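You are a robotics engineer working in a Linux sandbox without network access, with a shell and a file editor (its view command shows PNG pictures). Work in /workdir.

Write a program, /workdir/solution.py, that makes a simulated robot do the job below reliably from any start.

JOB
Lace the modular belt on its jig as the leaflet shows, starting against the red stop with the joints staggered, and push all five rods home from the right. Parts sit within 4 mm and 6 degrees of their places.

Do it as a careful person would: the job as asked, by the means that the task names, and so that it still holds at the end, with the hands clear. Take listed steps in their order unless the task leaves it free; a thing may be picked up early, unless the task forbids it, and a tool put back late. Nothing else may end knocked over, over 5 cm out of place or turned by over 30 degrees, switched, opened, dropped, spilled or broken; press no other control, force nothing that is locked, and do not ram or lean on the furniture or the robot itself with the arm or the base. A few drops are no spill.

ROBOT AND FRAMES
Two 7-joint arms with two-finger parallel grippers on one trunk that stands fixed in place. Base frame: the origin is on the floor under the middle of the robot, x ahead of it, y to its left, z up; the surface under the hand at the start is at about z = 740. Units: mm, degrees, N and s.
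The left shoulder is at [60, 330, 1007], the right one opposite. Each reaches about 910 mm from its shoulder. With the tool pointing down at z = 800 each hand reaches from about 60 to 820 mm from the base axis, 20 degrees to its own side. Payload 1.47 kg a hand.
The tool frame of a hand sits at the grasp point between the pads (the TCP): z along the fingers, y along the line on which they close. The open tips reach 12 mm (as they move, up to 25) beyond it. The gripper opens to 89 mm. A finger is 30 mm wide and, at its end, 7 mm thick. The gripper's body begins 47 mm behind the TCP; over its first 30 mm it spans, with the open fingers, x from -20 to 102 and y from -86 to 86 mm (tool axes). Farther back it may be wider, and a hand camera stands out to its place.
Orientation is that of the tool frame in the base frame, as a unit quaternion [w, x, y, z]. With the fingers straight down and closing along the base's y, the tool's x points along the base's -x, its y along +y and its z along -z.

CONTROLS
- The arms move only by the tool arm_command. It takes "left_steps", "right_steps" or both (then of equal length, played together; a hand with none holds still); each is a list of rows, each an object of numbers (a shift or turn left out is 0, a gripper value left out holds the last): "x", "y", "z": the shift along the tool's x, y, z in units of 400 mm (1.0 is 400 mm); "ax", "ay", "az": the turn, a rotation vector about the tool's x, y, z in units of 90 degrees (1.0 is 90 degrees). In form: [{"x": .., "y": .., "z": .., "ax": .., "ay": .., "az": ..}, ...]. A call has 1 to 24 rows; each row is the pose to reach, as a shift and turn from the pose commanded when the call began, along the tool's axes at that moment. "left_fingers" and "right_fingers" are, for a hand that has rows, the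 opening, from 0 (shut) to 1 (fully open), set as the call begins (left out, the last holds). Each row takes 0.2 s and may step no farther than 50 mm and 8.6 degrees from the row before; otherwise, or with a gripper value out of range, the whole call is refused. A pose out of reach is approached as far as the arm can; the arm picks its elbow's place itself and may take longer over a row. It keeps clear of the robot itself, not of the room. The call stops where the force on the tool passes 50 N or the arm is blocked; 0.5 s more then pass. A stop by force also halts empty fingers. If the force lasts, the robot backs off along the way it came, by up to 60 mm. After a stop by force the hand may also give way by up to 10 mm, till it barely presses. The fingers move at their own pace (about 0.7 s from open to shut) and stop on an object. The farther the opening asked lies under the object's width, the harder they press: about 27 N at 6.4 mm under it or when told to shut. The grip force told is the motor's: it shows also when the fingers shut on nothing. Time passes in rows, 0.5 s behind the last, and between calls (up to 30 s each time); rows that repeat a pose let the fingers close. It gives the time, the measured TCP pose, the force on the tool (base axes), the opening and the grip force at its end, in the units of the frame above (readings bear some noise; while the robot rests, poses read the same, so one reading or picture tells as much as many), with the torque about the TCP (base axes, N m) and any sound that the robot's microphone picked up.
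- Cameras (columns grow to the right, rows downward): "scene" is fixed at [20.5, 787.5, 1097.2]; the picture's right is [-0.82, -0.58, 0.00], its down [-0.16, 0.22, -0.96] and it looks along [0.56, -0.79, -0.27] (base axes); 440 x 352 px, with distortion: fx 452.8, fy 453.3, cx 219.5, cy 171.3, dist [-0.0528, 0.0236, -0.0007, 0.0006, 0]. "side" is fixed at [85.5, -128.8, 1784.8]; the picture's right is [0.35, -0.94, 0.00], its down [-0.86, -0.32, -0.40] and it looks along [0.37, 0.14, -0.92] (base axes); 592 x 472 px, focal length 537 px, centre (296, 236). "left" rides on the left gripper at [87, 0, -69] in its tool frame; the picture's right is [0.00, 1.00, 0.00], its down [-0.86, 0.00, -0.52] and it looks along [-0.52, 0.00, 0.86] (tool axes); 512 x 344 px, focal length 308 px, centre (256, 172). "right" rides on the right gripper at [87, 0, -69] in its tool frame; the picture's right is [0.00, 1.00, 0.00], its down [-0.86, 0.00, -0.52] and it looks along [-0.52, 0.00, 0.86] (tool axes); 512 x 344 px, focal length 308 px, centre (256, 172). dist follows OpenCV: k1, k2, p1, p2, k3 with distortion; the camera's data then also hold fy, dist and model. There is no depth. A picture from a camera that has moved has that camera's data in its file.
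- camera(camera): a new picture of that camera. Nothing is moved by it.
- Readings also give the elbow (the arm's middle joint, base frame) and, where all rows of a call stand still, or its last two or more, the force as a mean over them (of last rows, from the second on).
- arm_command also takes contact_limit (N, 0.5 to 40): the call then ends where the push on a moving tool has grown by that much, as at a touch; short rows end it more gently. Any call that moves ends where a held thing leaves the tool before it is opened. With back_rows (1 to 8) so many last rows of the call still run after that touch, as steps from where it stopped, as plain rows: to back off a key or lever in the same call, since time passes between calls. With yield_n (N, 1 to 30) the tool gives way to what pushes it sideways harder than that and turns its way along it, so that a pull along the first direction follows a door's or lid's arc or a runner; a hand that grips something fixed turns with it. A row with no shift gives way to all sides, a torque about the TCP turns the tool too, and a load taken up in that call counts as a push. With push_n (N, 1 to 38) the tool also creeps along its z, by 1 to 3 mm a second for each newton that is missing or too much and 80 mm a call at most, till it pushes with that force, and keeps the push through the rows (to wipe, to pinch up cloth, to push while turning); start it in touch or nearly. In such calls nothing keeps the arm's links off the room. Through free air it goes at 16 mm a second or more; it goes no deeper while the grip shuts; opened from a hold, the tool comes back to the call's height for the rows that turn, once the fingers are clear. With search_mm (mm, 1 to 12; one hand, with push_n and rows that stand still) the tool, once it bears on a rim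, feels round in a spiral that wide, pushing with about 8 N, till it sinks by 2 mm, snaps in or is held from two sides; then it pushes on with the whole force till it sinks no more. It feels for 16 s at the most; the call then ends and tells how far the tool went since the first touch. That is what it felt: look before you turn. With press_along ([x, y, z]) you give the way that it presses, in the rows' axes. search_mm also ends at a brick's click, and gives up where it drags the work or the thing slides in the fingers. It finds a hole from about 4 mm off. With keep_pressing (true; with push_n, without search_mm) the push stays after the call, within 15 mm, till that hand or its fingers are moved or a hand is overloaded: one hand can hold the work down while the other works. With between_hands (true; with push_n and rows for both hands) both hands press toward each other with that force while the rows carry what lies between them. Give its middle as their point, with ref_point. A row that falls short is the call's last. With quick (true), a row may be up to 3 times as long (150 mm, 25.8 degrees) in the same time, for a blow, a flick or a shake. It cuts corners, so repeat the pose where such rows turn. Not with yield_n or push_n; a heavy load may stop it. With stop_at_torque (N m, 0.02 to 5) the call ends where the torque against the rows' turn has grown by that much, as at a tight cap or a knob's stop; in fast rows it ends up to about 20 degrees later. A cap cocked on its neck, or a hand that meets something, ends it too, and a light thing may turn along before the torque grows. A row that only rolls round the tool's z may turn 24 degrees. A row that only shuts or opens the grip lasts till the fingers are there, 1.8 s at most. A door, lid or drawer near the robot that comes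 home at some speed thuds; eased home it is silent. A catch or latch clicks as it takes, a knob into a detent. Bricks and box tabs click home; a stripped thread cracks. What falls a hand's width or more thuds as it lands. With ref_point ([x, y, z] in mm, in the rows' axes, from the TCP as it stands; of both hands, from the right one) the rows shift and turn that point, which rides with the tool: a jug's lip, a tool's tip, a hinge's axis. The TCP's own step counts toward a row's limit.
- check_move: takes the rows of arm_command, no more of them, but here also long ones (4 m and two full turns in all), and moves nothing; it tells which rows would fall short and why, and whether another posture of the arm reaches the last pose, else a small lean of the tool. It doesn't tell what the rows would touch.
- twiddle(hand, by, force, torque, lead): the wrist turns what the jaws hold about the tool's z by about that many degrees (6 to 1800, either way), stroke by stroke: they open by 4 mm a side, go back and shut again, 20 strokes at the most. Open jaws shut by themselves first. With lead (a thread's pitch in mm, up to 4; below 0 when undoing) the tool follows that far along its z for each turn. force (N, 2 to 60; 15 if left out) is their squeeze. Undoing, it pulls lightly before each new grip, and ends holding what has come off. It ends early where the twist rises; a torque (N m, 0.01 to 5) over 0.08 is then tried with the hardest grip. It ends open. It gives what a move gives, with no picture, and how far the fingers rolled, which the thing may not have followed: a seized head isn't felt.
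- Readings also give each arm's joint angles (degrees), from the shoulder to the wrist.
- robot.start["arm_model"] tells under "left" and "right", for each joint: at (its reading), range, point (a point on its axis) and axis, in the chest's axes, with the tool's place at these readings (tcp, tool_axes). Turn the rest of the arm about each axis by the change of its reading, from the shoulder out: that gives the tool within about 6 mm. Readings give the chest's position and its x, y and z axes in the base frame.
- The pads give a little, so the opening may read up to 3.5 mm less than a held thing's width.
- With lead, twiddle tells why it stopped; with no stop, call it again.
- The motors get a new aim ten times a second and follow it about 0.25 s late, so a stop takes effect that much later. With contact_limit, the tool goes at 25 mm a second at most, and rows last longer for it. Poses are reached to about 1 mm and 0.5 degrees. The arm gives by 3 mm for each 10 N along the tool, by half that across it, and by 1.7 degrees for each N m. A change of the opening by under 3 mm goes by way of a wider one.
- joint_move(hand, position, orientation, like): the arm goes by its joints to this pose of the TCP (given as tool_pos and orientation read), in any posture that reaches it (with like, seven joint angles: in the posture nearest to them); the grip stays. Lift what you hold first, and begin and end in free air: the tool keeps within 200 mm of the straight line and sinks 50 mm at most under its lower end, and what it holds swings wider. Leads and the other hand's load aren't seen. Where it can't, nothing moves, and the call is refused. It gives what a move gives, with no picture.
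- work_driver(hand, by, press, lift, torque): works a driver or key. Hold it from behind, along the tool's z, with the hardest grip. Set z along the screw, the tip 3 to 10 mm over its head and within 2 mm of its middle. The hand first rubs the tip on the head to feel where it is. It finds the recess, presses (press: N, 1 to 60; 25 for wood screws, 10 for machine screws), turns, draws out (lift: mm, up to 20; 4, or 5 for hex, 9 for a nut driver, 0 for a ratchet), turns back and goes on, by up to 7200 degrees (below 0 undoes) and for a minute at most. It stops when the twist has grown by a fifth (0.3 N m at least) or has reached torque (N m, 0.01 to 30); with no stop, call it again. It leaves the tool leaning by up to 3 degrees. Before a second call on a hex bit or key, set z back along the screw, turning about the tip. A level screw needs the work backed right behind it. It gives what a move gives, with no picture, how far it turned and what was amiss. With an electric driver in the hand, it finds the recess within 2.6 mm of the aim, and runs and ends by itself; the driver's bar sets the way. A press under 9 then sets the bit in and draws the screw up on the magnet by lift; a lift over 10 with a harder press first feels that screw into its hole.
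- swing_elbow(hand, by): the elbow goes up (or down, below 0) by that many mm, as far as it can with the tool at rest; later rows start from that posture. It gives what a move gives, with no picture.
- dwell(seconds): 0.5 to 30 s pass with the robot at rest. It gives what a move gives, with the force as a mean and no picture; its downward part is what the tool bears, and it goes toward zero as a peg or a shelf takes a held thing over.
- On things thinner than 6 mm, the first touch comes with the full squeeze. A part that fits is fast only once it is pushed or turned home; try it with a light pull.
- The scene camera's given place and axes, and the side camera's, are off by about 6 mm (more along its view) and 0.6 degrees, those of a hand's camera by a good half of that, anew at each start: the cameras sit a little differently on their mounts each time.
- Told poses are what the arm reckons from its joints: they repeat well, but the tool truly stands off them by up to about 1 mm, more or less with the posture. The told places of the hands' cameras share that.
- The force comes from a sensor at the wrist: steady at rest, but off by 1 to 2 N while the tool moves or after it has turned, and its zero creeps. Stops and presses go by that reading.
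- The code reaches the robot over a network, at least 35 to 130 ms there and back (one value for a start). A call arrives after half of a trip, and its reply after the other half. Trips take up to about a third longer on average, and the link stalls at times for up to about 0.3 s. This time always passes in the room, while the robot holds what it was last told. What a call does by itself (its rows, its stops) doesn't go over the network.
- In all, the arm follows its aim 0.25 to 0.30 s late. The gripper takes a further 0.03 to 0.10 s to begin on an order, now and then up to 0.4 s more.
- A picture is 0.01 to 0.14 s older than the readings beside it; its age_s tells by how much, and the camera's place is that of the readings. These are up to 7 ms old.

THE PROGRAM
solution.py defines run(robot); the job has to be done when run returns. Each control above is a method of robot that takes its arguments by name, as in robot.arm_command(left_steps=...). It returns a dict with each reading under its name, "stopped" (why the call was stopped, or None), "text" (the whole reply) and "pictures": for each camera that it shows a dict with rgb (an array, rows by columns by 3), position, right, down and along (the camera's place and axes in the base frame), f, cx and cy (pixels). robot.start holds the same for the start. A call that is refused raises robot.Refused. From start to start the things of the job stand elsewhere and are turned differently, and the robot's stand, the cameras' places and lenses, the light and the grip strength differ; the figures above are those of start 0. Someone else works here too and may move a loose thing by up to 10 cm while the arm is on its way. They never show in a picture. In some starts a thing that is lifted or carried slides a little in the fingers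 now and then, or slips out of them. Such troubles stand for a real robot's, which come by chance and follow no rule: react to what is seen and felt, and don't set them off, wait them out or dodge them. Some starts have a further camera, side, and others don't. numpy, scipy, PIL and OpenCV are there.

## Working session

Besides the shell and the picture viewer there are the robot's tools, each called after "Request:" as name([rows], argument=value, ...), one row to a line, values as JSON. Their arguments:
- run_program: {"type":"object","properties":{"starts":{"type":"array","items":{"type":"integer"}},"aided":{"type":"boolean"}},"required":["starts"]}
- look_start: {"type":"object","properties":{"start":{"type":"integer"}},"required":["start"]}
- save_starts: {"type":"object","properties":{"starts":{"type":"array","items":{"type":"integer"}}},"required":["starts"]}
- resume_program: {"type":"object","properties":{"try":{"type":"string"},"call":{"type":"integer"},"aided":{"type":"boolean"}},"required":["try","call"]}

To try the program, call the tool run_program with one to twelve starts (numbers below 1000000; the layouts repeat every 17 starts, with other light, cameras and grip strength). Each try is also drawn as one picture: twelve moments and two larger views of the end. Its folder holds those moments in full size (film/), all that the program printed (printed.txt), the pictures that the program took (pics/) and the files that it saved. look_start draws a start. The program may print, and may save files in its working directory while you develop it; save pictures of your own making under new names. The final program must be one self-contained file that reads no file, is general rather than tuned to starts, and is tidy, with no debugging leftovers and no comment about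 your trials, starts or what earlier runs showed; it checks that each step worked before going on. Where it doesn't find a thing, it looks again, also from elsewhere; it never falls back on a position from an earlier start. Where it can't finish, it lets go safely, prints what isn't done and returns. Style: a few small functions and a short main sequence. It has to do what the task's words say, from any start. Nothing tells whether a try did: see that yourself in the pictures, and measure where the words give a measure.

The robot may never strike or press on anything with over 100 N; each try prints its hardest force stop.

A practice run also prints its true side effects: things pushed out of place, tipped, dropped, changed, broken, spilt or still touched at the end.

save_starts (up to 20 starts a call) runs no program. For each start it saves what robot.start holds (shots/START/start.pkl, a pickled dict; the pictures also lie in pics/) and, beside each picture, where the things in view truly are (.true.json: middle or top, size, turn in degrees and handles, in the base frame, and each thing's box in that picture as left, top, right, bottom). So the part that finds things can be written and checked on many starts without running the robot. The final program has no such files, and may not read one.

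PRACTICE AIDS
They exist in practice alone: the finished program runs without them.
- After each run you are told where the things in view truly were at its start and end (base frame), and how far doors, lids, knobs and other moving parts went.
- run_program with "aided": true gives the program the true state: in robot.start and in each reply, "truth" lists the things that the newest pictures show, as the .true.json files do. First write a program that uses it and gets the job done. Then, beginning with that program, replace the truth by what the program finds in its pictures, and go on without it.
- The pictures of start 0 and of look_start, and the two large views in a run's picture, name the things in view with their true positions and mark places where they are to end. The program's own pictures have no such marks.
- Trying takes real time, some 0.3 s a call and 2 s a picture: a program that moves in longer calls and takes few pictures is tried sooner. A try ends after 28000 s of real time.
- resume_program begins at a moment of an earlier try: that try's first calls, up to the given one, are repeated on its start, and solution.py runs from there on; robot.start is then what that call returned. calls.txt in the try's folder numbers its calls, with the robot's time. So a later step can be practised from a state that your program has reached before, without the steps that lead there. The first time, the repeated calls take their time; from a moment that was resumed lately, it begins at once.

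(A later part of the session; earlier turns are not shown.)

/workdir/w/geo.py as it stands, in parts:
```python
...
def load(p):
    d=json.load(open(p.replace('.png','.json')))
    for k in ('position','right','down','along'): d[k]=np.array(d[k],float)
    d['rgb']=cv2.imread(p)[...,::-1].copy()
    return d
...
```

```bash
cd /workdir/runs && for d in 007_*; do echo "== $d: $(cat $d/printed.txt | head -3) $(tail -1 $d/trace.txt)"; grep -nE "^(PICK|CARRY|SET_DOWN|TAKE_BY_KNUCKLE|SLIDE_IN|THREAD|PUSH_HOME) False|left the tool|force on the tool|blocked" $d/trace.txt | cut -c1-260; done
```

```text
== 007_start1:  real 1256.84 Wed Dec 23 04:57:20 2026
37:  #28 set_down 52.7 l [559.1, 2.3, 793.7] F [0.4, -0.5, 0.7] o 52.1 stopped in row 6 (left hand): the force on the tool changed by as much as was asked; the commanded pose now li
77:  #51 set_down 89.1 l [560.1, -65.6, 794.5] F [-0.5, 0.0, 0.1] o 52.1 stopped in row 6 (left hand): the force on the tool changed by as much as was asked; the commanded pose now li
119:  #74 set_down 126.0 l [521.5, 25.6, 794.3] F [0.5, -0.3, 0.6] o 52.1 stopped in row 6 (left hand): the force on the tool changed by as much as was asked; the commanded pose now li
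161:  #97 set_down 163.4 l [521.9, -41.1, 795.0] F [0.2, 0.3, -0.1] o 52.1 stopped in row 6 (left hand): the force on the tool changed by as much as was asked; the commanded pose now li
180:  #106 slide_in 177.0 l [525.0, -49.7, 801.1] F [0.1, 0.2, 0.3] o 10.6 stopped in row 3 (left hand): the force on the tool changed by as much as was asked; the commanded pose now li
241:  #132 push_home 217.9 r [592.6, -113.7, 796.0] F [0.4, -0.5, 0.3] o 0.0 stopped in row 24 (right hand): the force on the tool changed by as much as was asked; the commanded pose now 
268:  #147 set_down 240.7 l [483.8, 2.6, 793.4] F [0.0, 0.3, 0.1] o 52.1 stopped in row 6 (left hand): the force on the tool changed by as much as was asked; the commanded pose now li
312:  #170 set_down 276.3 r [482.6, -64.7, 793.0] F [0.1, -0.2, 0.5] o 52.1 stopped in row 6 (right hand): the force on the tool changed by as much as was asked; the commanded pose now l
365:  #198 push_home 326.0 r [554.1, -113.5, 796.1] F [0.0, -1.2, 0.1] o 0.0 stopped in row 24 (right hand): the force on the tool changed by as much as was asked; the commanded pose now 
389:  #210 set_down 342.9 r [446.1, 26.2, 793.7] F [0.0, -0.5, 0.7] o 52.1 stopped in row 6 (right hand): the force on the tool changed by as much as was asked; the commanded pose now l
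432:  #234 set_down 381.9 l [446.6, -41.8, 794.8] F [0.1, -0.2, -0.1] o 52.1 stopped in row 6 (left hand): the force on the tool changed by as much as was asked; the commanded pose now li
451:  #243 slide_in 395.5 l [449.2, -49.6, 800.9] F [0.4, 0.2, 0.3] o 11.0 stopped in row 3 (left hand): the force on the tool changed by as much as was asked; the commanded pose now li
496:  #265 push_home 438.8 r [515.5, -113.9, 795.9] F [0.0, -0.4, -0.4] o 0.0 stopped in row 24 (right hand): the force on the tool changed by as much as was asked; the commanded pose now 
526:  #282 set_down 468.3 l [409.1, 2.3, 794.5] F [0.1, -0.3, 0.1] o 52.1 stopped in row 6 (left hand): the force on the tool changed by as much as was asked; the commanded pose now li
584:  #315 set_down 522.4 l [408.3, -65.3, 794.4] F [0.3, -0.3, 0.6] o 52.1 stopped in row 6 (left hand): the force on the tool changed by as much as was asked; the commanded pose now li
638:  #344 push_home 574.9 r [478.4, -188.7, 796.5] F [-0.5, 0.0, 0.2] o 0.0 stopped in row 9 (right hand): the force on the tool changed by as much as was asked; the commanded pose now l
639:  #345 push_home 579.5 r [479.6, -113.5, 795.8] F [0.2, -0.5, 0.3] o 0.0 stopped in row 20 (right hand): the force on the tool changed by as much as was asked; the commanded pose now 
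663:  #357 set_down 598.2 r [378.1, 27.0, 795.7] F [-0.5, 0.2, 0.2] o 52.1 stopped in row 5 (right hand): the force on the tool changed by as much as was asked; the commanded pose now l
706:  #381 set_down 638.1 l [378.6, -40.7, 795.4] F [-0.3, 0.1, 0.5] o 52.1 stopped in row 5 (left hand): the force on the tool changed by as much as was asked; the commanded pose now li
725:  #390 slide_in 652.0 l [372.8, -50.2, 800.4] F [0.6, -0.2, -0.1] o 11.0 stopped in row 7 (left hand): the force on the tool changed by as much as was asked; the commanded pose now li
766:  #410 push_home 686.3 r [440.8, -113.8, 795.6] F [-0.1, -1.0, -0.1] o 0.0 stopped in row 24 (right hand): the force on the tool changed by as much as was asked; the commanded pose now 
== 007_start10:  real 1147.19 Wed Dec 23 04:58:22 2026
36:  #27 set_down 48.4 l [558.9, 1.8, 794.0] F [0.1, 0.1, 0.6] o 52.2 stopped in row 6 (left hand): the force on the tool changed by as much as was asked; the commanded pose now li
118:  #73 set_down 118.2 l [521.3, 25.8, 794.2] F [0.3, 0.1, 0.7] o 52.2 stopped in row 6 (left hand): the force on the tool changed by as much as was asked; the commanded pose now li
160:  #96 set_down 153.3 l [521.6, -42.0, 794.7] F [-0.1, -0.1, 0.2] o 52.2 stopped in row 6 (left hand): the force on the tool changed by as much as was asked; the commanded pose now li
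216:  #125 push_home 197.8 r [591.6, -201.1, 795.4] F [-0.1, 0.5, -0.5] o 0.0 stopped in row 7 (right hand): the force on the tool changed by as much as was asked; the commanded pose now l
217:  #126 push_home 202.9 r [593.0, -113.4, 796.0] F [0.0, -1.2, -0.2] o 0.0 stopped in row 22 (right hand): the force on the tool changed by as much as was asked; the commanded pose now 
243:  #140 set_down 222.8 l [482.6, 1.0, 794.3] F [0.2, -0.4, 0.3] o 52.2 stopped in row 6 (left hand): the force on the tool changed by as much as was asked; the commanded pose now li
287:  #163 set_down 256.2 r [483.8, -65.4, 794.6] F [0.1, 0.2, 0.2] o 52.2 stopped in row 6 (right hand): the force on the tool changed by as much as was asked; the commanded pose now l
336:  #189 push_home 300.4 r [555.2, -113.7, 796.1] F [-0.1, -0.8, 0.0] o 0.0 stopped in row 24 (right hand): the force on the tool changed by as much as was asked; the commanded pose now 
360:  #201 set_down 316.9 r [445.6, 26.8, 793.9] F [0.1, 0.1, 0.4] o 52.2 stopped in row 6 (right hand): the force on the tool changed by as much as was asked; the commanded pose now l
403:  #225 set_down 355.5 l [445.7, -42.4, 793.6] F [-0.2, -0.3, 0.3] o 52.2 stopped in row 6 (left hand): the force on the tool changed by as much as was asked; the commanded pose now li
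467:  #256 push_home 412.2 r [517.4, -113.5, 795.9] F [-0.2, -0.6, 0.1] o 0.0 stopped in row 24 (right hand): the force on the tool changed by as much as was asked; the commanded pose now 
493:  #270 set_down 433.8 l [408.6, 0.2, 794.9] F [-0.4, 0.4, 0.3] o 52.2 stopped in row 6 (left hand): the force on the tool changed by as much as was asked; the commanded pose now li
537:  #293 set_down 470.5 l [408.1, -65.5, 795.0] F [-0.2, 0.0, 0.7] o 52.2 stopped in row 6 (left hand): the force on the tool changed by as much as was asked; the commanded pose now li
591:  #322 push_home 525.5 r [479.2, -113.7, 795.8] F [-0.1, -0.9, -0.1] o 0.0 stopped in row 24 (right hand): the force on the tool changed by as much as was asked; the commanded pose now 
615:  #334 set_down 543.2 r [377.7, 26.7, 793.6] F [0.1, -0.1, 0.5] o 52.2 stopped in row 6 (right hand): the force on the tool changed by as much as was asked; the commanded pose now l
658:  #358 set_down 581.9 l [378.1, -42.4, 794.8] F [0.7, 0.6, 0.3] o 52.2 stopped in row 6 (left hand): the force on the tool changed by as much as was asked; the commanded pose now li
677:  #367 slide_in 595.4 l [372.3, -50.9, 800.4] F [0.4, 0.1, -0.9] o 11.1 stopped in row 7 (left hand): the force on the tool changed by as much as was asked; the commanded pose now li
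714:  #384 thread 619.8 r [440.5, -164.7, 794.2] F [0.1, -1.7, -0.3] o 5.5 stopped in row 7 (right hand): the force on the tool changed by as much as was asked; the commanded pose now l
720:  #389 push_home 628.6 r [440.5, -202.3, 795.5] F [0.1, -0.2, 0.0] o 0.0 stopped in row 6 (right hand): the force on the tool changed by as much as was asked; the commanded pose now l
721:  #390 push_home 633.7 r [440.9, -113.7, 795.0] F [-0.1, -1.3, 0.0] o 0.0 stopped in row 22 (right hand): the force on the tool changed by as much as was asked; the commanded pose now 
== 007_start11:  real 1175.57 Wed Dec 23 04:59:00 2026
34:  #25 set_down 46.7 l [558.5, 2.9, 794.4] F [-0.1, 0.0, 0.6] o 52.1 stopped in row 5 (left hand): the force on the tool changed by as much as was asked; the commanded pose now li
74:  #48 set_down 80.4 l [559.3, -65.7, 794.4] F [0.4, 0.0, 0.4] o 52.1 stopped in row 5 (left hand): the force on the tool changed by as much as was asked; the commanded pose now li
122:  #73 set_down 117.8 l [521.9, 25.5, 794.5] F [0.0, -0.2, 0.3] o 52.1 stopped in row 5 (left hand): the force on the tool changed by as much as was asked; the commanded pose now li
164:  #96 set_down 153.7 l [521.1, -40.9, 794.1] F [0.2, -0.1, 0.5] o 52.1 stopped in row 6 (left hand): the force on the tool changed by as much as was asked; the commanded pose now li
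228:  #127 push_home 203.0 r [592.1, -113.6, 795.5] F [0.3, -1.1, 0.6] o 0.0 stopped in row 24 (right hand): the force on the tool changed by as much as was asked; the commanded pose now 
254:  #141 set_down 223.4 l [482.9, 1.1, 794.6] F [0.2, 0.2, 0.4] o 52.1 stopped in row 6 (left hand): the force on the tool changed by as much as was asked; the commanded pose now li
298:  #164 set_down 258.1 r [483.1, -64.9, 794.2] F [0.3, -0.5, 0.4] o 52.1 stopped in row 6 (right hand): the force on the tool changed by as much as was asked; the commanded pose now l
347:  #190 push_home 301.4 r [554.8, -113.5, 795.7] F [-0.4, -0.6, 0.2] o 0.0 stopped in row 24 (right hand): the force on the tool changed by as much as was asked; the commanded pose now 
371:  #202 set_down 319.2 r [445.7, 27.0, 794.3] F [-0.2, 0.0, 0.5] o 52.1 stopped in row 6 (right hand): the force on the tool changed by as much as was asked; the commanded pose now l
414:  #226 set_down 356.6 l [444.2, -40.8, 794.3] F [0.3, -0.2, 0.5] o 52.1 stopped in row 6 (left hand): the force on the tool changed by as much as was asked; the commanded pose now li
433:  #235 slide_in 370.7 l [448.2, -50.2, 801.0] F [-0.9, 0.0, 0.1] o 10.8 stopped in row 7 (left hand): the force on the tool changed by as much as was asked; the commanded pose now li
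494:  #261 push_home 413.4 r [517.1, -201.8, 796.4] F [-0.7, -0.6, 0.8] o 0.0 stopped in row 6 (right hand): the force on the tool changed by as much as was asked; the commanded pose now l
495:  #262 push_home 418.4 r [517.1, -113.5, 795.7] F [0.5, -0.6, -0.1] o 0.0 stopped in row 22 (right hand): the force on the tool changed by as much as was asked; the commanded pose now 
521:  #276 set_down 440.8 l [407.1, 2.0, 794.8] F [0.0, -0.1, 0.2] o 52.1 stopped in row 6 (left hand): the force on the tool changed by as much as was asked; the commanded pose now li
565:  #299 set_down 475.3 l [407.0, -65.1, 794.3] F [-0.1, -0.3, 0.2] o 52.1 stopped in row 6 (left hand): the force on the tool changed by as much as was asked; the commanded pose now li
616:  #327 push_home 522.3 r [479.6, -113.7, 796.0] F [0.0, -1.0, 0.0] o 0.0 stopped in row 24 (right hand): the force on the tool changed by as much as was asked; the commanded pose now 
641:  #340 set_down 541.7 r [377.8, 26.2, 794.7] F [0.4, -0.2, 0.6] o 52.1 stopped in row 5 (right hand): the force on the tool changed by as much as was asked; the commanded pose now l
676:PICK False long belt [ 27.28 333.29 -29.41   0.     0.   -15.43] m0.51
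701:  #377 pick 605.8 l [752.4, 365.2, 808.8] F [0.1, 0.4, -0.1] o 63.3 stops so far: 1, the hardest at 50 N stopped in row 5 (left hand): the force on the tool passed its limit at 50 N (the readings are from after the 
703:  #379 pick 607.0 l [752.3, 365.7, 807.6] F [-0.1, -0.1, -0.1] o 62.9 stops so far: 1, the hardest at 50 N stopped in row 3 (left hand): the force on the tool changed by as much as was asked; the commanded pose now li
705:PICK False long belt [112.68 383.93 -29.52   0.     0.   -19.65] m0.98
713:  #386 pick 615.8 l [753.4, 373.0, 793.8] F [-0.2, 0.0, -0.7] o 62.9 stops so far: 1, the hardest at 50 N stopped in row 3 (left hand): the force on the tool changed by as much as was asked; the commanded pose now li
715:PICK False long belt [112.5  383.79 -29.17   0.     0.   -19.68] m0.97
732:  #398 set_down 634.7 l [377.2, -50.2, 794.4] F [0.1, 0.1, 0.1] o 52.1 stops so far: 1, the hardest at 50 N stopped in row 6 (left hand): the force on the tool changed by as much as was asked; the commanded pose now li
785:  #426 push_home 682.8 r [442.3, -113.7, 796.2] F [-0.2, -0.8, -0.4] o 0.0 stops so far: 1, the hardest at 50 N stopped in row 24 (right hand): the force on the tool changed by as much as was asked; the commanded pose now 
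== 007_start13:  real 1213.1 Wed Dec 23 04:57:20 2026
74:  #48 set_down 79.1 l [558.4, -65.8, 794.2] F [0.1, 0.1, 0.4] o 52.0 stopped in row 6 (left hand): the force on the tool changed by as much as was asked; the commanded pose now li
91:  #57 slide_in 92.0 l [561.2, -74.3, 799.7] F [0.0, -0.1, -0.1] o 11.2 stopped in row 3 (left hand): the force on the tool changed by as much as was asked; the commanded pose now li
121:  #72 set_down 114.6 l [522.3, 26.4, 794.8] F [-0.2, 0.0, 0.3] o 52.0 stopped in row 6 (left hand): the force on the tool changed by as much as was asked; the commanded pose now li
156:  #91 carry 142.8 l [643.1, 143.2, 814.8] F [0.0, 0.0, 0.0] o 0.0 stopped in row 4 (left hand): the held thing left the tool; the commanded pose is now the measured one
159:CARRY False long flight [  6.08 163.41 -30.     0.     0.    28.6 ] m0.84
160:SET_DOWN False long flight [  6.08 163.41 -30.     0.     0.    28.6 ] m0.84
176:  #103 set_down 159.0 l [521.0, -41.6, 795.3] F [0.1, -0.1, 0.2] o 52.0 stopped in row 6 (left hand): the force on the tool changed by as much as was asked; the commanded pose now li
195:  #112 slide_in 172.9 l [523.9, -50.9, 799.9] F [-0.2, 0.7, 0.0] o 10.8 stopped in row 7 (left hand): the force on the tool changed by as much as was asked; the commanded pose now li
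264:  #140 push_home 214.6 r [592.0, -113.8, 795.7] F [-0.3, -0.7, 0.1] o 0.0 stopped in row 24 (right hand): the force on the tool changed by as much as was asked; the commanded pose now 
290:  #154 set_down 234.8 l [483.1, 1.0, 793.5] F [0.2, 0.0, 0.4] o 52.0 stopped in row 6 (left hand): the force on the tool changed by as much as was asked; the commanded pose now li
334:  #177 set_down 267.8 r [483.5, -65.1, 794.1] F [0.0, 0.1, 0.3] o 52.0 stopped in row 6 (right hand): the force on the tool changed by as much as was asked; the commanded pose now l
383:  #203 push_home 311.5 r [554.4, -113.6, 795.9] F [0.1, -1.1, 0.2] o 0.0 stopped in row 24 (right hand): the force on the tool changed by as much as was asked; the commanded pose now 
407:  #215 set_down 327.5 r [445.5, 26.5, 794.2] F [-0.2, 0.1, 0.5] o 52.0 stopped in row 6 (right hand): the force on the tool changed by as much as was asked; the commanded pose now l
452:  #240 set_down 366.8 l [445.5, -42.6, 794.0] F [-0.2, -0.2, 0.8] o 52.0 stopped in row 6 (left hand): the force on the tool changed by as much as was asked; the commanded pose now li
520:  #275 push_home 428.6 r [516.6, -113.6, 795.9] F [0.1, -0.9, 0.3] o 0.0 stopped in row 24 (right hand): the force on the tool changed by as much as was asked; the commanded pose now 
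545:  #288 set_down 447.9 l [406.9, 1.1, 794.8] F [0.1, -0.2, 0.5] o 52.0 stopped in row 6 (left hand): the force on the tool changed by as much as was asked; the commanded pose now li
< truncated lines 88-187 >
...pose now li
77:  #51 set_down 86.6 l [558.8, -65.7, 794.2] F [0.1, -0.1, 0.4] o 52.0 stopped in row 5 (left hand): the force on the tool changed by as much as was asked; the commanded pose now li
123:  #77 set_down 127.4 l [521.3, 26.2, 793.4] F [0.3, 0.0, 0.3] o 52.0 stopped in row 6 (left hand): the force on the tool changed by as much as was asked; the commanded pose now li
165:  #100 set_down 162.5 l [520.7, -41.2, 794.3] F [-0.1, -0.2, 0.4] o 52.0 stopped in row 6 (left hand): the force on the tool changed by as much as was asked; the commanded pose now li
229:  #131 push_home 214.4 r [592.2, -113.3, 796.2] F [-0.1, -0.8, 0.3] o 0.0 stopped in row 24 (right hand): the force on the tool changed by as much as was asked; the commanded pose now 
255:  #145 set_down 234.6 l [481.7, 0.6, 793.5] F [0.2, 0.1, 0.6] o 52.0 stopped in row 6 (left hand): the force on the tool changed by as much as was asked; the commanded pose now li
299:  #168 set_down 268.2 r [483.2, -63.9, 794.5] F [0.0, -0.1, 0.3] o 52.0 stopped in row 6 (right hand): the force on the tool changed by as much as was asked; the commanded pose now l
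352:  #196 push_home 316.3 r [554.5, -113.7, 796.1] F [-0.4, -1.0, 0.5] o 0.0 stopped in row 24 (right hand): the force on the tool changed by as much as was asked; the commanded pose now 
376:  #208 set_down 332.2 r [447.0, 26.4, 795.1] F [0.2, 0.0, 0.4] o 51.7 stopped in row 6 (right hand): the force on the tool changed by as much as was asked; the commanded pose now l
419:  #232 set_down 370.2 l [444.9, -41.5, 794.4] F [-0.1, -0.2, 0.3] o 52.0 stopped in row 6 (left hand): the force on the tool changed by as much as was asked; the commanded pose now li
475:  #261 push_home 424.8 r [517.7, -113.4, 796.1] F [0.1, -0.5, 0.2] o 0.0 stopped in row 24 (right hand): the force on the tool changed by as much as was asked; the commanded pose now 
501:  #275 set_down 446.1 l [407.5, 1.4, 794.5] F [0.2, 0.0, 0.0] o 52.0 stopped in row 6 (left hand): the force on the tool changed by as much as was asked; the commanded pose now li
544:  #297 set_down 480.2 l [407.0, -64.9, 793.8] F [0.0, 0.0, 0.4] o 52.0 stopped in row 6 (left hand): the force on the tool changed by as much as was asked; the commanded pose now li
598:  #326 push_home 530.9 r [478.8, -195.1, 795.7] F [-0.1, 0.0, 0.0] o 0.0 stopped in row 8 (right hand): the force on the tool changed by as much as was asked; the commanded pose now l
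599:  #327 push_home 535.6 r [479.3, -113.2, 796.3] F [-0.1, -1.3, 0.0] o 0.0 stopped in row 21 (right hand): the force on the tool changed by as much as was asked; the commanded pose now 
623:  #339 set_down 553.1 r [379.3, 28.1, 796.1] F [0.0, 0.0, 0.7] o 52.0 stopped in row 5 (right hand): the force on the tool changed by as much as was asked; the commanded pose now l
634:  #346 slide_in 563.9 r [364.3, 23.3, 800.0] F [0.6, -2.3, 0.0] o 11.2 stopped in row 6 (right hand): the force on the tool changed by as much as was asked; the commanded pose now l
640:  #348 slide_in 565.9 r [369.9, 23.3, 799.8] F [0.1, -3.6, 0.5] o 11.2 stopped in row 5 (right hand): the force on the tool changed by as much as was asked; the commanded pose now l
666:  #362 carry 588.2 l [374.6, 41.0, 812.9] F [-1.3, -2.2, 0.0] o 0.0 stopped in row 13 (left hand): the held thing left the tool; the commanded pose is now the measured one
669:CARRY False long belt [-262.43   59.84    0.      0.      0.     -3.16] m0.98
670:SET_DOWN False long belt [-262.43   59.84    0.      0.      0.     -3.16] m0.98
692:  #378 set_down 612.6 l [377.4, -34.7, 794.0] F [0.0, -0.1, 0.4] o 52.0 stopped in row 5 (left hand): the force on the tool changed by as much as was asked; the commanded pose now li
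749:  #408 push_home 656.4 r [441.4, -202.0, 795.5] F [0.0, -0.2, -0.1] o 0.0 stopped in row 6 (right hand): the force on the tool changed by as much as was asked; the commanded pose now l
750:  #409 push_home 661.3 r [441.4, -113.4, 795.9] F [-0.2, -2.0, 0.1] o 0.0 stopped in row 21 (right hand): the force on the tool changed by as much as was asked; the commanded pose now 
== 007_start7:  real 1133.34 Wed Dec 23 04:58:15 2026
35:  #26 set_down 50.3 l [559.4, 1.4, 794.3] F [0.1, -0.3, 0.6] o 52.0 stopped in row 6 (left hand): the force on the tool changed by as much as was asked; the commanded pose now li
75:  #49 set_down 86.1 l [558.3, -65.8, 793.8] F [0.2, 0.0, 0.5] o 52.0 stopped in row 6 (left hand): the force on the tool changed by as much as was asked; the commanded pose now li
117:  #72 set_down 122.9 l [520.7, 25.8, 795.1] F [-0.1, 0.3, 0.6] o 51.7 stopped in row 6 (left hand): the force on the tool changed by as much as was asked; the commanded pose now li
159:  #95 set_down 157.9 l [521.3, -43.0, 794.5] F [-0.1, 0.2, 1.0] o 52.0 stopped in row 6 (left hand): the force on the tool changed by as much as was asked; the commanded pose now li
223:  #126 push_home 208.8 r [592.2, -114.1, 796.2] F [-0.3, -0.7, 0.2] o 0.0 stopped in row 24 (right hand): the force on the tool changed by as much as was asked; the commanded pose now 
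249:  #140 set_down 229.3 l [483.4, 1.0, 794.3] F [0.2, -0.3, 0.4] o 52.0 stopped in row 5 (left hand): the force on the tool changed by as much as was asked; the commanded pose now li
293:  #163 set_down 263.3 r [483.7, -65.6, 794.3] F [0.1, 0.3, 0.3] o 52.0 stopped in row 6 (right hand): the force on the tool changed by as much as was asked; the commanded pose now l
346:  #191 push_home 313.8 r [555.3, -114.1, 795.9] F [0.2, -0.8, 0.2] o 0.0 stopped in row 24 (right hand): the force on the tool changed by as much as was asked; the commanded pose now 
371:  #203 set_down 331.4 r [446.4, 26.6, 794.7] F [-0.5, -0.2, 1.1] o 52.0 stopped in row 6 (right hand): the force on the tool changed by as much as was asked; the commanded pose now l
406:PICK False long belt [ 29.   267.4  -30.29   0.     0.    -8.82] m0.52
427:  #236 set_down 383.4 l [445.0, -41.6, 794.0] F [0.1, 0.2, 0.8] o 52.0 stopped in row 6 (left hand): the force on the tool changed by as much as was asked; the commanded pose now li
479:  #263 push_home 429.4 r [517.2, -114.1, 795.9] F [0.0, -1.4, -0.1] o 0.0 stopped in row 24 (right hand): the force on the tool changed by as much as was asked; the commanded pose now 
505:  #277 set_down 450.2 l [407.0, 1.2, 795.0] F [0.4, -0.1, 0.3] o 52.0 stopped in row 5 (left hand): the force on the tool changed by as much as was asked; the commanded pose now li
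548:  #299 set_down 484.9 l [406.9, -65.3, 794.0] F [0.3, 0.0, 0.4] o 52.0 stopped in row 6 (left hand): the force on the tool changed by as much as was asked; the commanded pose now li
613:  #331 push_home 537.2 r [479.2, -113.9, 795.3] F [-0.1, -0.7, -0.4] o 0.0 stopped in row 24 (right hand): the force on the tool changed by as much as was asked; the commanded pose now 
637:  #343 set_down 554.5 r [378.5, 25.4, 794.4] F [-0.4, 0.1, 0.6] o 52.0 stopped in row 5 (right hand): the force on the tool changed by as much as was asked; the commanded pose now l
680:  #367 set_down 593.0 l [377.6, -41.6, 797.2] F [0.1, -0.2, 0.3] o 52.0 stopped in row 5 (left hand): the force on the tool changed by as much as was asked; the commanded pose now li
732:  #394 push_home 638.1 r [440.9, -113.9, 795.4] F [-0.4, -1.5, 0.6] o 0.0 stopped in row 24 (right hand): the force on the tool changed by as much as was asked; the commanded pose now 
== 007_start8:  real 1101.89 Wed Dec 23 04:59:01 2026
28:  #23 pick 43.3 l [546.4, 117.5, 774.3] F [0.3, 0.2, 0.4] o 62.0 stopped in row 7 (left hand): the force on the tool changed by as much as was asked; the commanded pose now li
30:PICK False long belt [-91.08 137.64 -29.55   0.     0.     7.45] m0.60
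51:  #38 set_down 64.1 l [559.5, -10.5, 794.4] F [0.3, -0.3, 0.7] o 52.0 stopped in row 6 (left hand): the force on the tool changed by as much as was asked; the commanded pose now li
95:  #64 set_down 104.9 l [559.4, -64.5, 794.3] F [-0.3, 0.1, 1.0] o 52.0 stopped in row 6 (left hand): the force on the tool changed by as much as was asked; the commanded pose now li
137:  #87 set_down 139.8 l [521.9, 25.2, 794.1] F [0.2, 0.1, 0.3] o 52.0 stopped in row 6 (left hand): the force on the tool changed by as much as was asked; the commanded pose now li
179:  #110 set_down 174.6 l [521.3, -41.6, 794.2] F [0.1, -0.3, 0.4] o 52.0 stopped in row 6 (left hand): the force on the tool changed by as much as was asked; the commanded pose now li
198:  #119 slide_in 187.9 l [525.1, -49.2, 801.5] F [-0.1, -0.3, -0.3] o 11.2 stopped in row 3 (left hand): the force on the tool changed by as much as was asked; the commanded pose now li
243:  #141 push_home 223.5 r [591.6, -112.7, 795.9] F [-0.2, -1.3, 0.4] o 0.0 stopped in row 24 (right hand): the force on the tool changed by as much as was asked; the commanded pose now 
269:  #155 set_down 243.8 l [482.5, 1.6, 794.7] F [0.1, 0.0, 0.9] o 52.0 stopped in row 6 (left hand): the force on the tool changed by as much as was asked; the commanded pose now li
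314:  #178 set_down 278.1 r [483.1, -63.8, 793.5] F [0.0, 0.2, 0.5] o 52.0 stopped in row 6 (right hand): the force on the tool changed by as much as was asked; the commanded pose now l
367:  #206 push_home 328.0 r [553.7, -112.7, 796.1] F [-0.1, -1.2, 0.1] o 0.0 stopped in row 24 (right hand): the force on the tool changed by as much as was asked; the commanded pose now 
391:  #218 set_down 345.5 r [444.2, 27.0, 793.8] F [-0.1, -0.3, 0.6] o 52.0 stopped in row 6 (right hand): the force on the tool changed by as much as was asked; the commanded pose now l
434:  #242 set_down 382.1 l [444.7, -36.3, 794.3] F [0.1, -0.1, 0.7] o 52.0 stopped in row 6 (left hand): the force on the tool changed by as much as was asked; the commanded pose now li
486:  #269 push_home 428.5 r [516.4, -112.7, 796.2] F [0.1, -1.0, 0.2] o 0.0 stopped in row 24 (right hand): the force on the tool changed by as much as was asked; the commanded pose now 
512:  #283 set_down 449.2 l [407.3, 1.3, 795.2] F [0.2, 0.2, 0.1] o 52.0 stopped in row 5 (left hand): the force on the tool changed by as much as was asked; the commanded pose now li
606:  #333 push_home 529.0 r [478.0, -112.6, 795.9] F [0.2, -0.9, 0.1] o 0.0 stopped in row 24 (right hand): the force on the tool changed by as much as was asked; the commanded pose now 
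630:  #345 set_down 546.6 r [377.1, 27.5, 795.2] F [0.2, 0.3, 0.1] o 52.0 stopped in row 5 (right hand): the force on the tool changed by as much as was asked; the commanded pose now l
673:  #369 set_down 584.7 l [377.6, -40.9, 794.9] F [0.1, -0.1, 0.5] o 52.0 stopped in row 6 (left hand): the force on the tool changed by as much as was asked; the commanded pose now li
725:  #396 push_home 629.2 r [440.6, -112.9, 795.3] F [0.2, -0.9, 0.3] o 0.0 stopped in row 24 (right hand): the force on the tool changed by as much as was asked; the commanded pose now 
== 007_start9:  real 1172.93 Wed Dec 23 04:57:20 2026
34:  #25 set_down 44.8 l [559.9, 2.1, 794.4] F [0.4, -0.1, 0.6] o 52.0 stopped in row 6 (left hand): the force on the tool changed by as much as was asked; the commanded pose now li
123:  #73 set_down 116.5 l [522.4, 26.2, 794.2] F [0.0, 0.0, 0.3] o 52.0 stopped in row 6 (left hand): the force on the tool changed by as much as was asked; the commanded pose now li
164:  #95 set_down 149.0 l [522.4, -41.3, 794.6] F [0.2, -0.2, 0.5] o 52.0 stopped in row 6 (left hand): the force on the tool changed by as much as was asked; the commanded pose now li
183:  #104 slide_in 162.1 l [525.1, -49.7, 801.6] F [0.1, -0.1, 0.0] o 10.8 stopped in row 3 (left hand): the force on the tool changed by as much as was asked; the commanded pose now li
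228:  #126 push_home 198.0 r [592.6, -113.1, 795.1] F [0.0, -1.0, 0.4] o 0.0 stopped in row 24 (right hand): the force on the tool changed by as much as was asked; the commanded pose now 
253:  #139 set_down 216.3 l [484.7, 1.2, 794.9] F [0.0, 0.1, 0.4] o 52.0 stopped in row 6 (left hand): the force on the tool changed by as much as was asked; the commanded pose now li
297:  #162 set_down 250.5 r [485.2, -64.6, 794.5] F [0.1, -0.3, 0.5] o 52.0 stopped in row 6 (right hand): the force on the tool changed by as much as was asked; the commanded pose now l
346:  #188 push_home 289.9 r [555.2, -190.1, 796.7] F [0.0, 0.2, 0.4] o 0.0 stopped in row 9 (right hand): the force on the tool changed by as much as was asked; the commanded pose now l
347:  #189 push_home 294.4 r [555.8, -112.9, 795.9] F [0.1, -1.3, 0.3] o 0.0 stopped in row 20 (right hand): the force on the tool changed by as much as was asked; the commanded pose now 
371:  #201 set_down 310.7 r [447.9, 28.1, 795.5] F [0.1, -0.1, 0.9] o 52.0 stopped in row 5 (right hand): the force on the tool changed by as much as was asked; the commanded pose now l
382:  #208 slide_in 322.1 r [443.9, 23.7, 800.0] F [0.2, -2.1, -0.1] o 11.2 stopped in row 9 (right hand): the force on the tool changed by as much as was asked; the commanded pose now l
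413:  #224 set_down 347.4 l [447.3, -42.0, 795.1] F [0.1, -0.2, 0.5] o 52.0 stopped in row 6 (left hand): the force on the tool changed by as much as was asked; the commanded pose now li
424:  #231 slide_in 359.3 l [448.6, -50.7, 800.9] F [-0.5, 0.6, -0.2] o 10.8 stopped in row 11 (left hand): the force on the tool changed by as much as was asked; the commanded pose now l
469:  #253 push_home 402.2 r [517.5, -113.1, 795.8] F [0.2, -1.3, 0.1] o 0.0 stopped in row 24 (right hand): the force on the tool changed by as much as was asked; the commanded pose now 
494:  #266 set_down 421.1 l [408.6, 2.0, 795.2] F [0.1, -0.2, 0.4] o 52.0 stopped in row 5 (left hand): the force on the tool changed by as much as was asked; the commanded pose now li
537:  #288 set_down 454.6 l [407.4, -65.7, 795.3] F [0.0, 0.0, 0.4] o 52.0 stopped in row 5 (left hand): the force on the tool changed by as much as was asked; the commanded pose now li
602:  #320 push_home 505.0 r [479.2, -112.9, 795.7] F [0.3, -1.2, 0.3] o 0.0 stopped in row 24 (right hand): the force on the tool changed by as much as was asked; the commanded pose now 
626:  #332 set_down 522.4 r [377.8, 26.4, 794.9] F [-0.3, -0.3, 0.4] o 52.0 stopped in row 6 (right hand): the force on the tool changed by as much as was asked; the commanded pose now l
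668:  #355 set_down 558.6 l [379.0, -40.8, 794.6] F [-0.1, -0.2, 0.4] o 52.0 stopped in row 6 (left hand): the force on the tool changed by as much as was asked; the commanded pose now li
687:  #364 slide_in 572.1 l [373.7, -50.5, 800.2] F [-0.4, 0.8, 0.0] o 11.2 stopped in row 7 (left hand): the force on the tool changed by as much as was asked; the commanded pose now li
728:  #384 push_home 605.7 r [441.4, -113.1, 796.1] F [0.4, -1.4, -0.1] o 0.0 stopped in row 24 (right hand): the force on the tool changed by as much as was asked; the commanded pose now 
```

View /workdir/runs/007_start11/film.png

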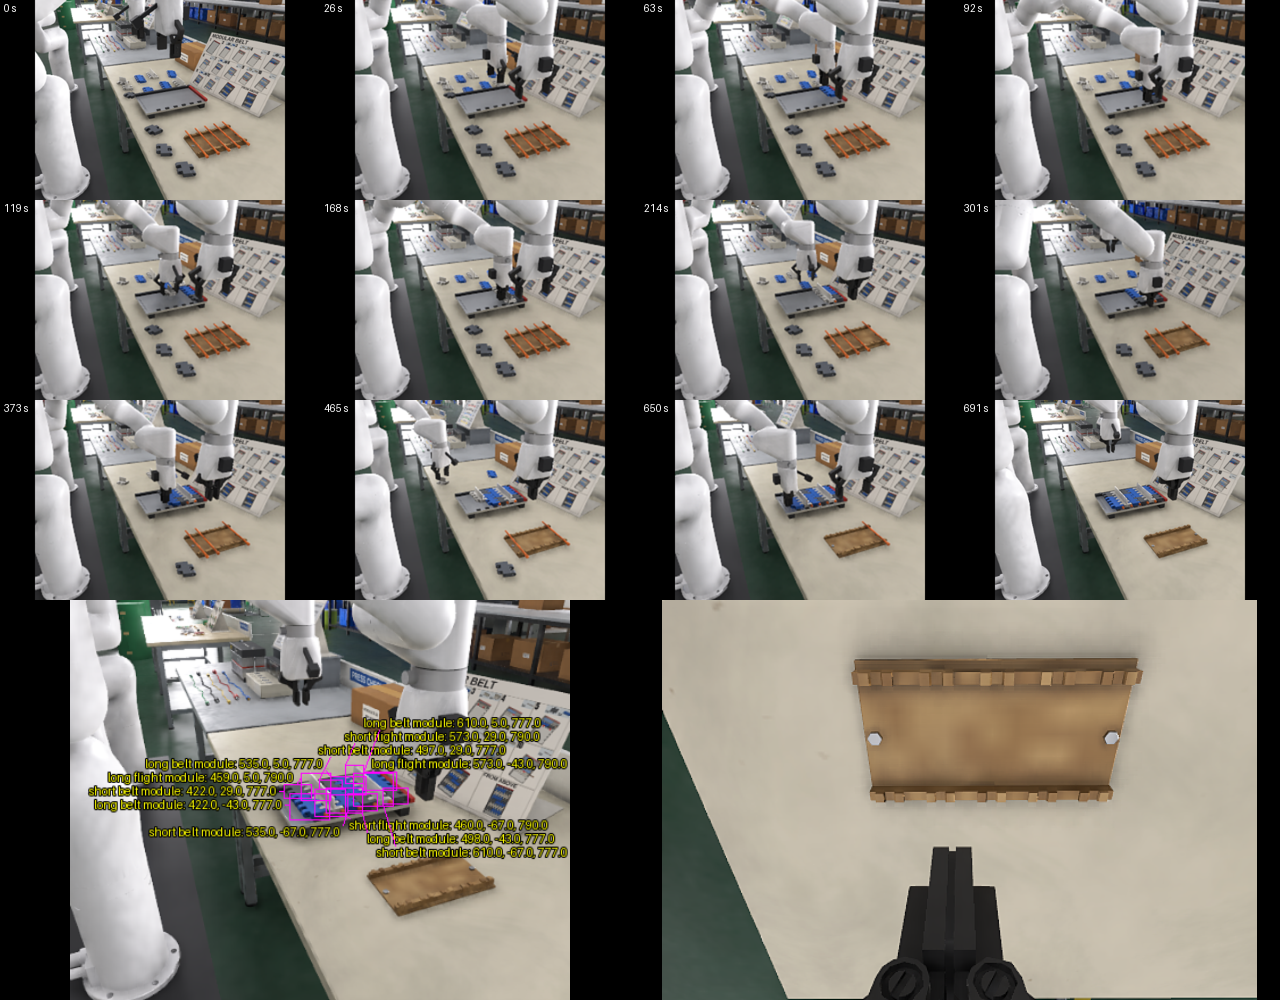

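```bash
cd /workdir/w && cat > ev.sh <<'E'
#!/bin/sh
cd /workdir/runs
for d in $1*; do echo "== $d: $(cat $d/printed.txt | head -3)"; grep -E "^(PICK|CARRY|TAKE_BY_KNUCKLE|SLIDE_IN|THREAD|PUSH_HOME) False|left the tool|passed its limit|blocked|short of|reach|sound|thud" $d/trace.txt | sed 's/stops so far.*at [0-9]* N stopped/ stopped/; s/; the commanded.*//' | cut -c1-170; done
E
chmod +x ev.sh; ./ev.sh 007; cat tr.py; cat pm.py
```

```text
== 007_start1: 
== 007_start10: 
== 007_start11: 
PICK False long belt [ 27.28 333.29 -29.41   0.     0.   -15.43] m0.51
  #377 pick 605.8 l [752.4, 365.2, 808.8] F [0.1, 0.4, -0.1] o 63.3  stopped in row 5 (left hand): the force on the tool passed its limit at 50 N (the readings are from a
PICK False long belt [112.68 383.93 -29.52   0.     0.   -19.65] m0.98
PICK False long belt [112.5  383.79 -29.17   0.     0.   -19.68] m0.97
== 007_start13: 
  #91 carry 142.8 l [643.1, 143.2, 814.8] F [0.0, 0.0, 0.0] o 0.0 stopped in row 4 (left hand): the held thing left the tool
CARRY False long flight [  6.08 163.41 -30.     0.     0.    28.6 ] m0.84
== 007_start14: 
PICK False long belt [-175.65  181.37  -29.57    0.      0.     21.24] m0.53
== 007_start3: 
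== 007_start4: 
== 007_start5: 
== 007_start6: 
  #362 carry 588.2 l [374.6, 41.0, 812.9] F [-1.3, -2.2, 0.0] o 0.0 stopped in row 13 (left hand): the held thing left the tool
CARRY False long belt [-262.43   59.84    0.      0.      0.     -3.16] m0.98
== 007_start7: 
PICK False long belt [ 29.   267.4  -30.29   0.     0.    -8.82] m0.52
== 007_start8: 
PICK False long belt [-91.08 137.64 -29.55   0.     0.     7.45] m0.60
== 007_start9: 
# usage: tr.py rundir from to : changes in the truth
import sys,glob,pickle,numpy as np
st,L=pickle.load(open(glob.glob(f'/workdir/runs/{sys.argv[1]}')[0]+'/log.pkl','rb'))
last=None
for n in range(int(sys.argv[2]),int(sys.argv[3])+1):
    T=L[n-1][2].get('truth')
    if last and T:
        for t in T:
            if t not in last: print(n,t['name'],t['centre'],'yaw',t['yaw'],'tilt',t['tilt'],t['foot_top_z'])
    last=T or last
# usage: pm.py rundir cols scale callnumbers...   (pictures from log.pkl)
import sys,cv2,glob,pickle,numpy as np
d=glob.glob(f'/workdir/runs/{sys.argv[1]}')[0];cols=int(sys.argv[2]);sc=float(sys.argv[3]);ims=[]
st,L=pickle.load(open(d+'/log.pkl','rb'))
for n in sys.argv[4:]:
    k,a,r=L[int(n)-1];im=np.asarray(r['pictures'][a['camera']]['rgb'])[...,::-1]
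    im=cv2.resize(im,(int(512*sc),int(344*sc)),interpolation=cv2.INTER_CUBIC)
    cv2.putText(im,n,(5,18),0,0.6,(0,0,255),1);ims.append(im)
while len(ims)%cols: ims.append(ims[0]*0)
cv2.imwrite('/workdir/w/m.png',np.vstack([np.hstack(ims[i:i+cols]) for i in range(0,len(ims),cols)]))
```

```bash
cd /workdir/w && sed -n 668,732p ../runs/007_start11/trace.txt | sed 's/stops so far.*at [0-9]* N//' | cut -c1-200; python3 tr.py 007_start11 355 398
```

```text
  #354 unwind 565.1 r [518.0, -310.0, 931.5] F [0.2, -0.2, 0.0] o 15.6
  #355 approach 567.3 l [666.1, 326.7, 843.4] F [0.1, 0.4, -0.3] o 61.9
  #356 approach camera left
    found ['long belt [ 27. 333. -29.] 0.98']
APPROACH left long belt [ 27.29 333.32 -29.5    0.     0.   -15.42] m0.98
  #357 pick 569.8 l [663.5, 313.3, 795.9] F [0.1, 0.3, -0.2] o 61.9
  #358 pick camera left
  #359 pick 571.2 l [663.6, 312.6, 845.8] F [0.0, 0.2, -0.3] o 61.9
PICK False long belt [ 27.28 333.29 -29.41   0.     0.   -15.43] m0.51
  #360 unwind 574.2 r [518.0, -310.0, 931.5] F [0.4, -0.1, 0.1] o 15.6
  #361 approach 575.6 l [666.7, 325.2, 844.1] F [-0.1, 0.0, -0.1] o 61.9
  #362 approach camera left
    found []
  #363 unwind 579.5 r [518.0, -310.0, 931.5] F [0.3, -0.3, 0.3] o 15.6
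  #364 approach 582.0 l [526.3, 120.6, 981.9] F [-0.1, 0.2, -0.2] o 88.7
  #365 approach camera left
    found []
  #366 park 585.1 l [516.4, 271.2, 931.2] F [0.0, 0.3, -0.1] o 88.7
  #367 unwind 587.0 l [516.2, 271.1, 931.1] F [0.0, 0.2, -0.2] o 88.7
  #368 approach 588.8 r [528.1, -159.2, 981.4] F [0.7, -0.2, -0.1] o 88.7
  #369 approach camera right
    rods ['rod [ -13.15 -372.06  -13.      0.      0.      0.07] m0.00']
    found []
  #370 park 591.5 r [518.2, -310.2, 931.9] F [0.4, -0.1, 0.3] o 88.7
  #371 unwind 594.5 r [518.4, -309.9, 932.1] F [0.4, -0.7, 0.1] o 88.7
  #372 approach 595.9 l [526.4, 270.1, 980.9] F [0.1, 0.3, -0.2] o 88.7
  #373 approach camera left
    found ['long belt [112. 385. -30.] 0.94']
  #374 unwind 600.5 r [518.4, -309.9, 932.1] F [0.3, 0.0, 0.2] o 88.7
  #375 approach 603.3 l [751.8, 377.6, 843.2] F [-0.2, 0.5, -0.3] o 61.9
  #376 approach camera left
    found ['long belt [113. 384. -29.] 0.98']
APPROACH left long belt [112.66 384.02 -29.39   0.     0.   -19.64] m0.98
  #377 pick 605.8 l [752.4, 365.2, 808.8] F [0.1, 0.4, -0.1] o 63.3  (the readings are from after the 
  #378 pick camera left
  #379 pick 607.0 l [752.3, 365.7, 807.6] F [-0.1, -0.1, -0.1] o 62.9  stopped in row 3 (left hand): the force on the tool changed by as much as was asked; the commanded pose now li
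  #380 pick 608.2 l [752.0, 366.5, 858.8] F [-0.1, -0.1, 0.1] o 62.9 
PICK False long belt [112.68 383.93 -29.52   0.     0.   -19.65] m0.98
  #381 unwind 611.1 r [518.4, -309.9, 932.1] F [0.2, -0.3, -0.2] o 88.7 
  #382 approach 612.5 l [753.3, 376.5, 844.2] F [-0.1, -0.1, 0.1] o 62.9 
  #383 approach camera left
    found ['long belt [112. 384. -29.] 0.99']
APPROACH left long belt [112.35 384.05 -29.45   0.     0.   -19.75] m0.99
  #384 pick 614.6 l [755.9, 374.2, 803.4] F [-4.9, 0.2, 8.2] o 63.6 
  #385 pick camera left
  #386 pick 615.8 l [753.4, 373.0, 793.8] F [-0.2, 0.0, -0.7] o 62.9  stopped in row 3 (left hand): the force on the tool changed by as much as was asked; the commanded pose now li
  #387 pick 617.0 l [753.1, 372.9, 844.9] F [-0.2, -0.1, 0.0] o 62.9 
PICK False long belt [112.5  383.79 -29.17   0.     0.   -19.68] m0.97
  #388 unwind 619.9 r [518.4, -309.9, 932.1] F [0.6, 0.1, -0.4] o 88.7 
  #389 approach 620.9 l [752.4, 375.4, 844.6] F [0.1, 0.0, -0.1] o 62.9 
  #390 approach camera left
    found ['long belt [113. 384. -29.] 0.98']
APPROACH left long belt [112.57 383.93 -29.25   0.     0.   -19.68] m0.98
  #391 pick 623.3 l [745.9, 356.0, 796.3] F [0.0, -0.1, -0.1] o 62.9 
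  #392 pick camera left
  #393 pick 625.6 l [746.7, 356.0, 764.5] F [0.1, 0.0, -0.2] o 62.9 
  #394 pick 626.8 l [746.6, 355.8, 764.3] F [-0.1, 0.1, 0.2] o 52.1 
PICK True long belt [112.52 383.94 -29.5    0.     0.   -19.67] m0.97
  #395 carry 628.2 l [745.8, 356.1, 813.7] F [0.0, 0.1, -0.4] o 52.1 
  #396 carry 632.8 l [377.5, -50.3, 808.0] F [-0.1, -0.1, -0.4] o 52.1 
  #397 see_in_hand camera left
    track jig [0.2  0.23 0.33 0.   0.   0.  ] m0.89 True
SEE_IN_HAND None long belt [-259.39  -21.63   14.3     0.25   -0.27   -0.35] m0.97
CARRY True long belt [-259.39  -21.63   14.3     0.25   -0.27   -0.35] m0.97
  #398 set_down 634.7 l [377.2, -50.2, 794.4] F [0.1, 0.1, 0.1] o 52.1  stopped in row 6 (left hand): the force on the tool changed by as much as was asked; the commanded pose now li
357 long belt module [725.0, 350.0, 747.0] yaw -103.0 tilt 0 [740.0, 754.0]
358 long belt module [744.0, 361.0, 747.0] yaw -108.0 tilt 0 [740.0, 754.0]
359 long belt module [749.0, 364.0, 747.0] yaw -110.0 tilt 0 [740.0, 754.0]
394 long belt module [750.0, 364.0, 747.0] yaw -110.0 tilt 0 [740.0, 754.0]
395 long belt module [749.0, 364.0, 797.0] yaw -110.0 tilt 0 [789.0, 804.0]
396 long belt module [378.0, -42.0, 791.0] yaw -90.0 tilt 0 [784.0, 798.0]
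398 long belt module [377.0, -41.0, 777.0] yaw -90.0 tilt 1 [770.0, 785.0]
```

```bash
cd /workdir/w && python3 pm.py 007_start11 2 1.2 373 376 378 392; python3 - <<'E'
import json,glob
for i in (11,):
    for f in glob.glob(f'/workdir/shots/{i}/pics/*.true.json'):
        T=json.load(open(f))
        print(f,[ (t['name']) for t in (T if isinstance(T,list) else T['things']) if 'module' not in t['name']])
E
ls ../runs/007_start11/film
```

```text
/workdir/shots/11/pics/000_side.true.json ['hinge rod', 'hinge rod', 'hinge rod', 'hinge rod']
/workdir/shots/11/pics/000_scene.true.json ['hinge rod', 'hinge rod', 'hinge rod', 'hinge rod']
/workdir/shots/11/pics/000_right.true.json ['hinge rod', 'hinge rod', 'hinge rod', 'hinge rod']
/workdir/shots/11/pics/000_left.true.json ['hinge rod', 'hinge rod', 'hinge rod', 'hinge rod']
00_0s.png
01_26s.png
02_63s.png
03_92s.png
04_119s.png
05_168s.png
06_214s.png
07_301s.png
08_373s.png
09_465s.png
10_650s.png
11_691s.png
```

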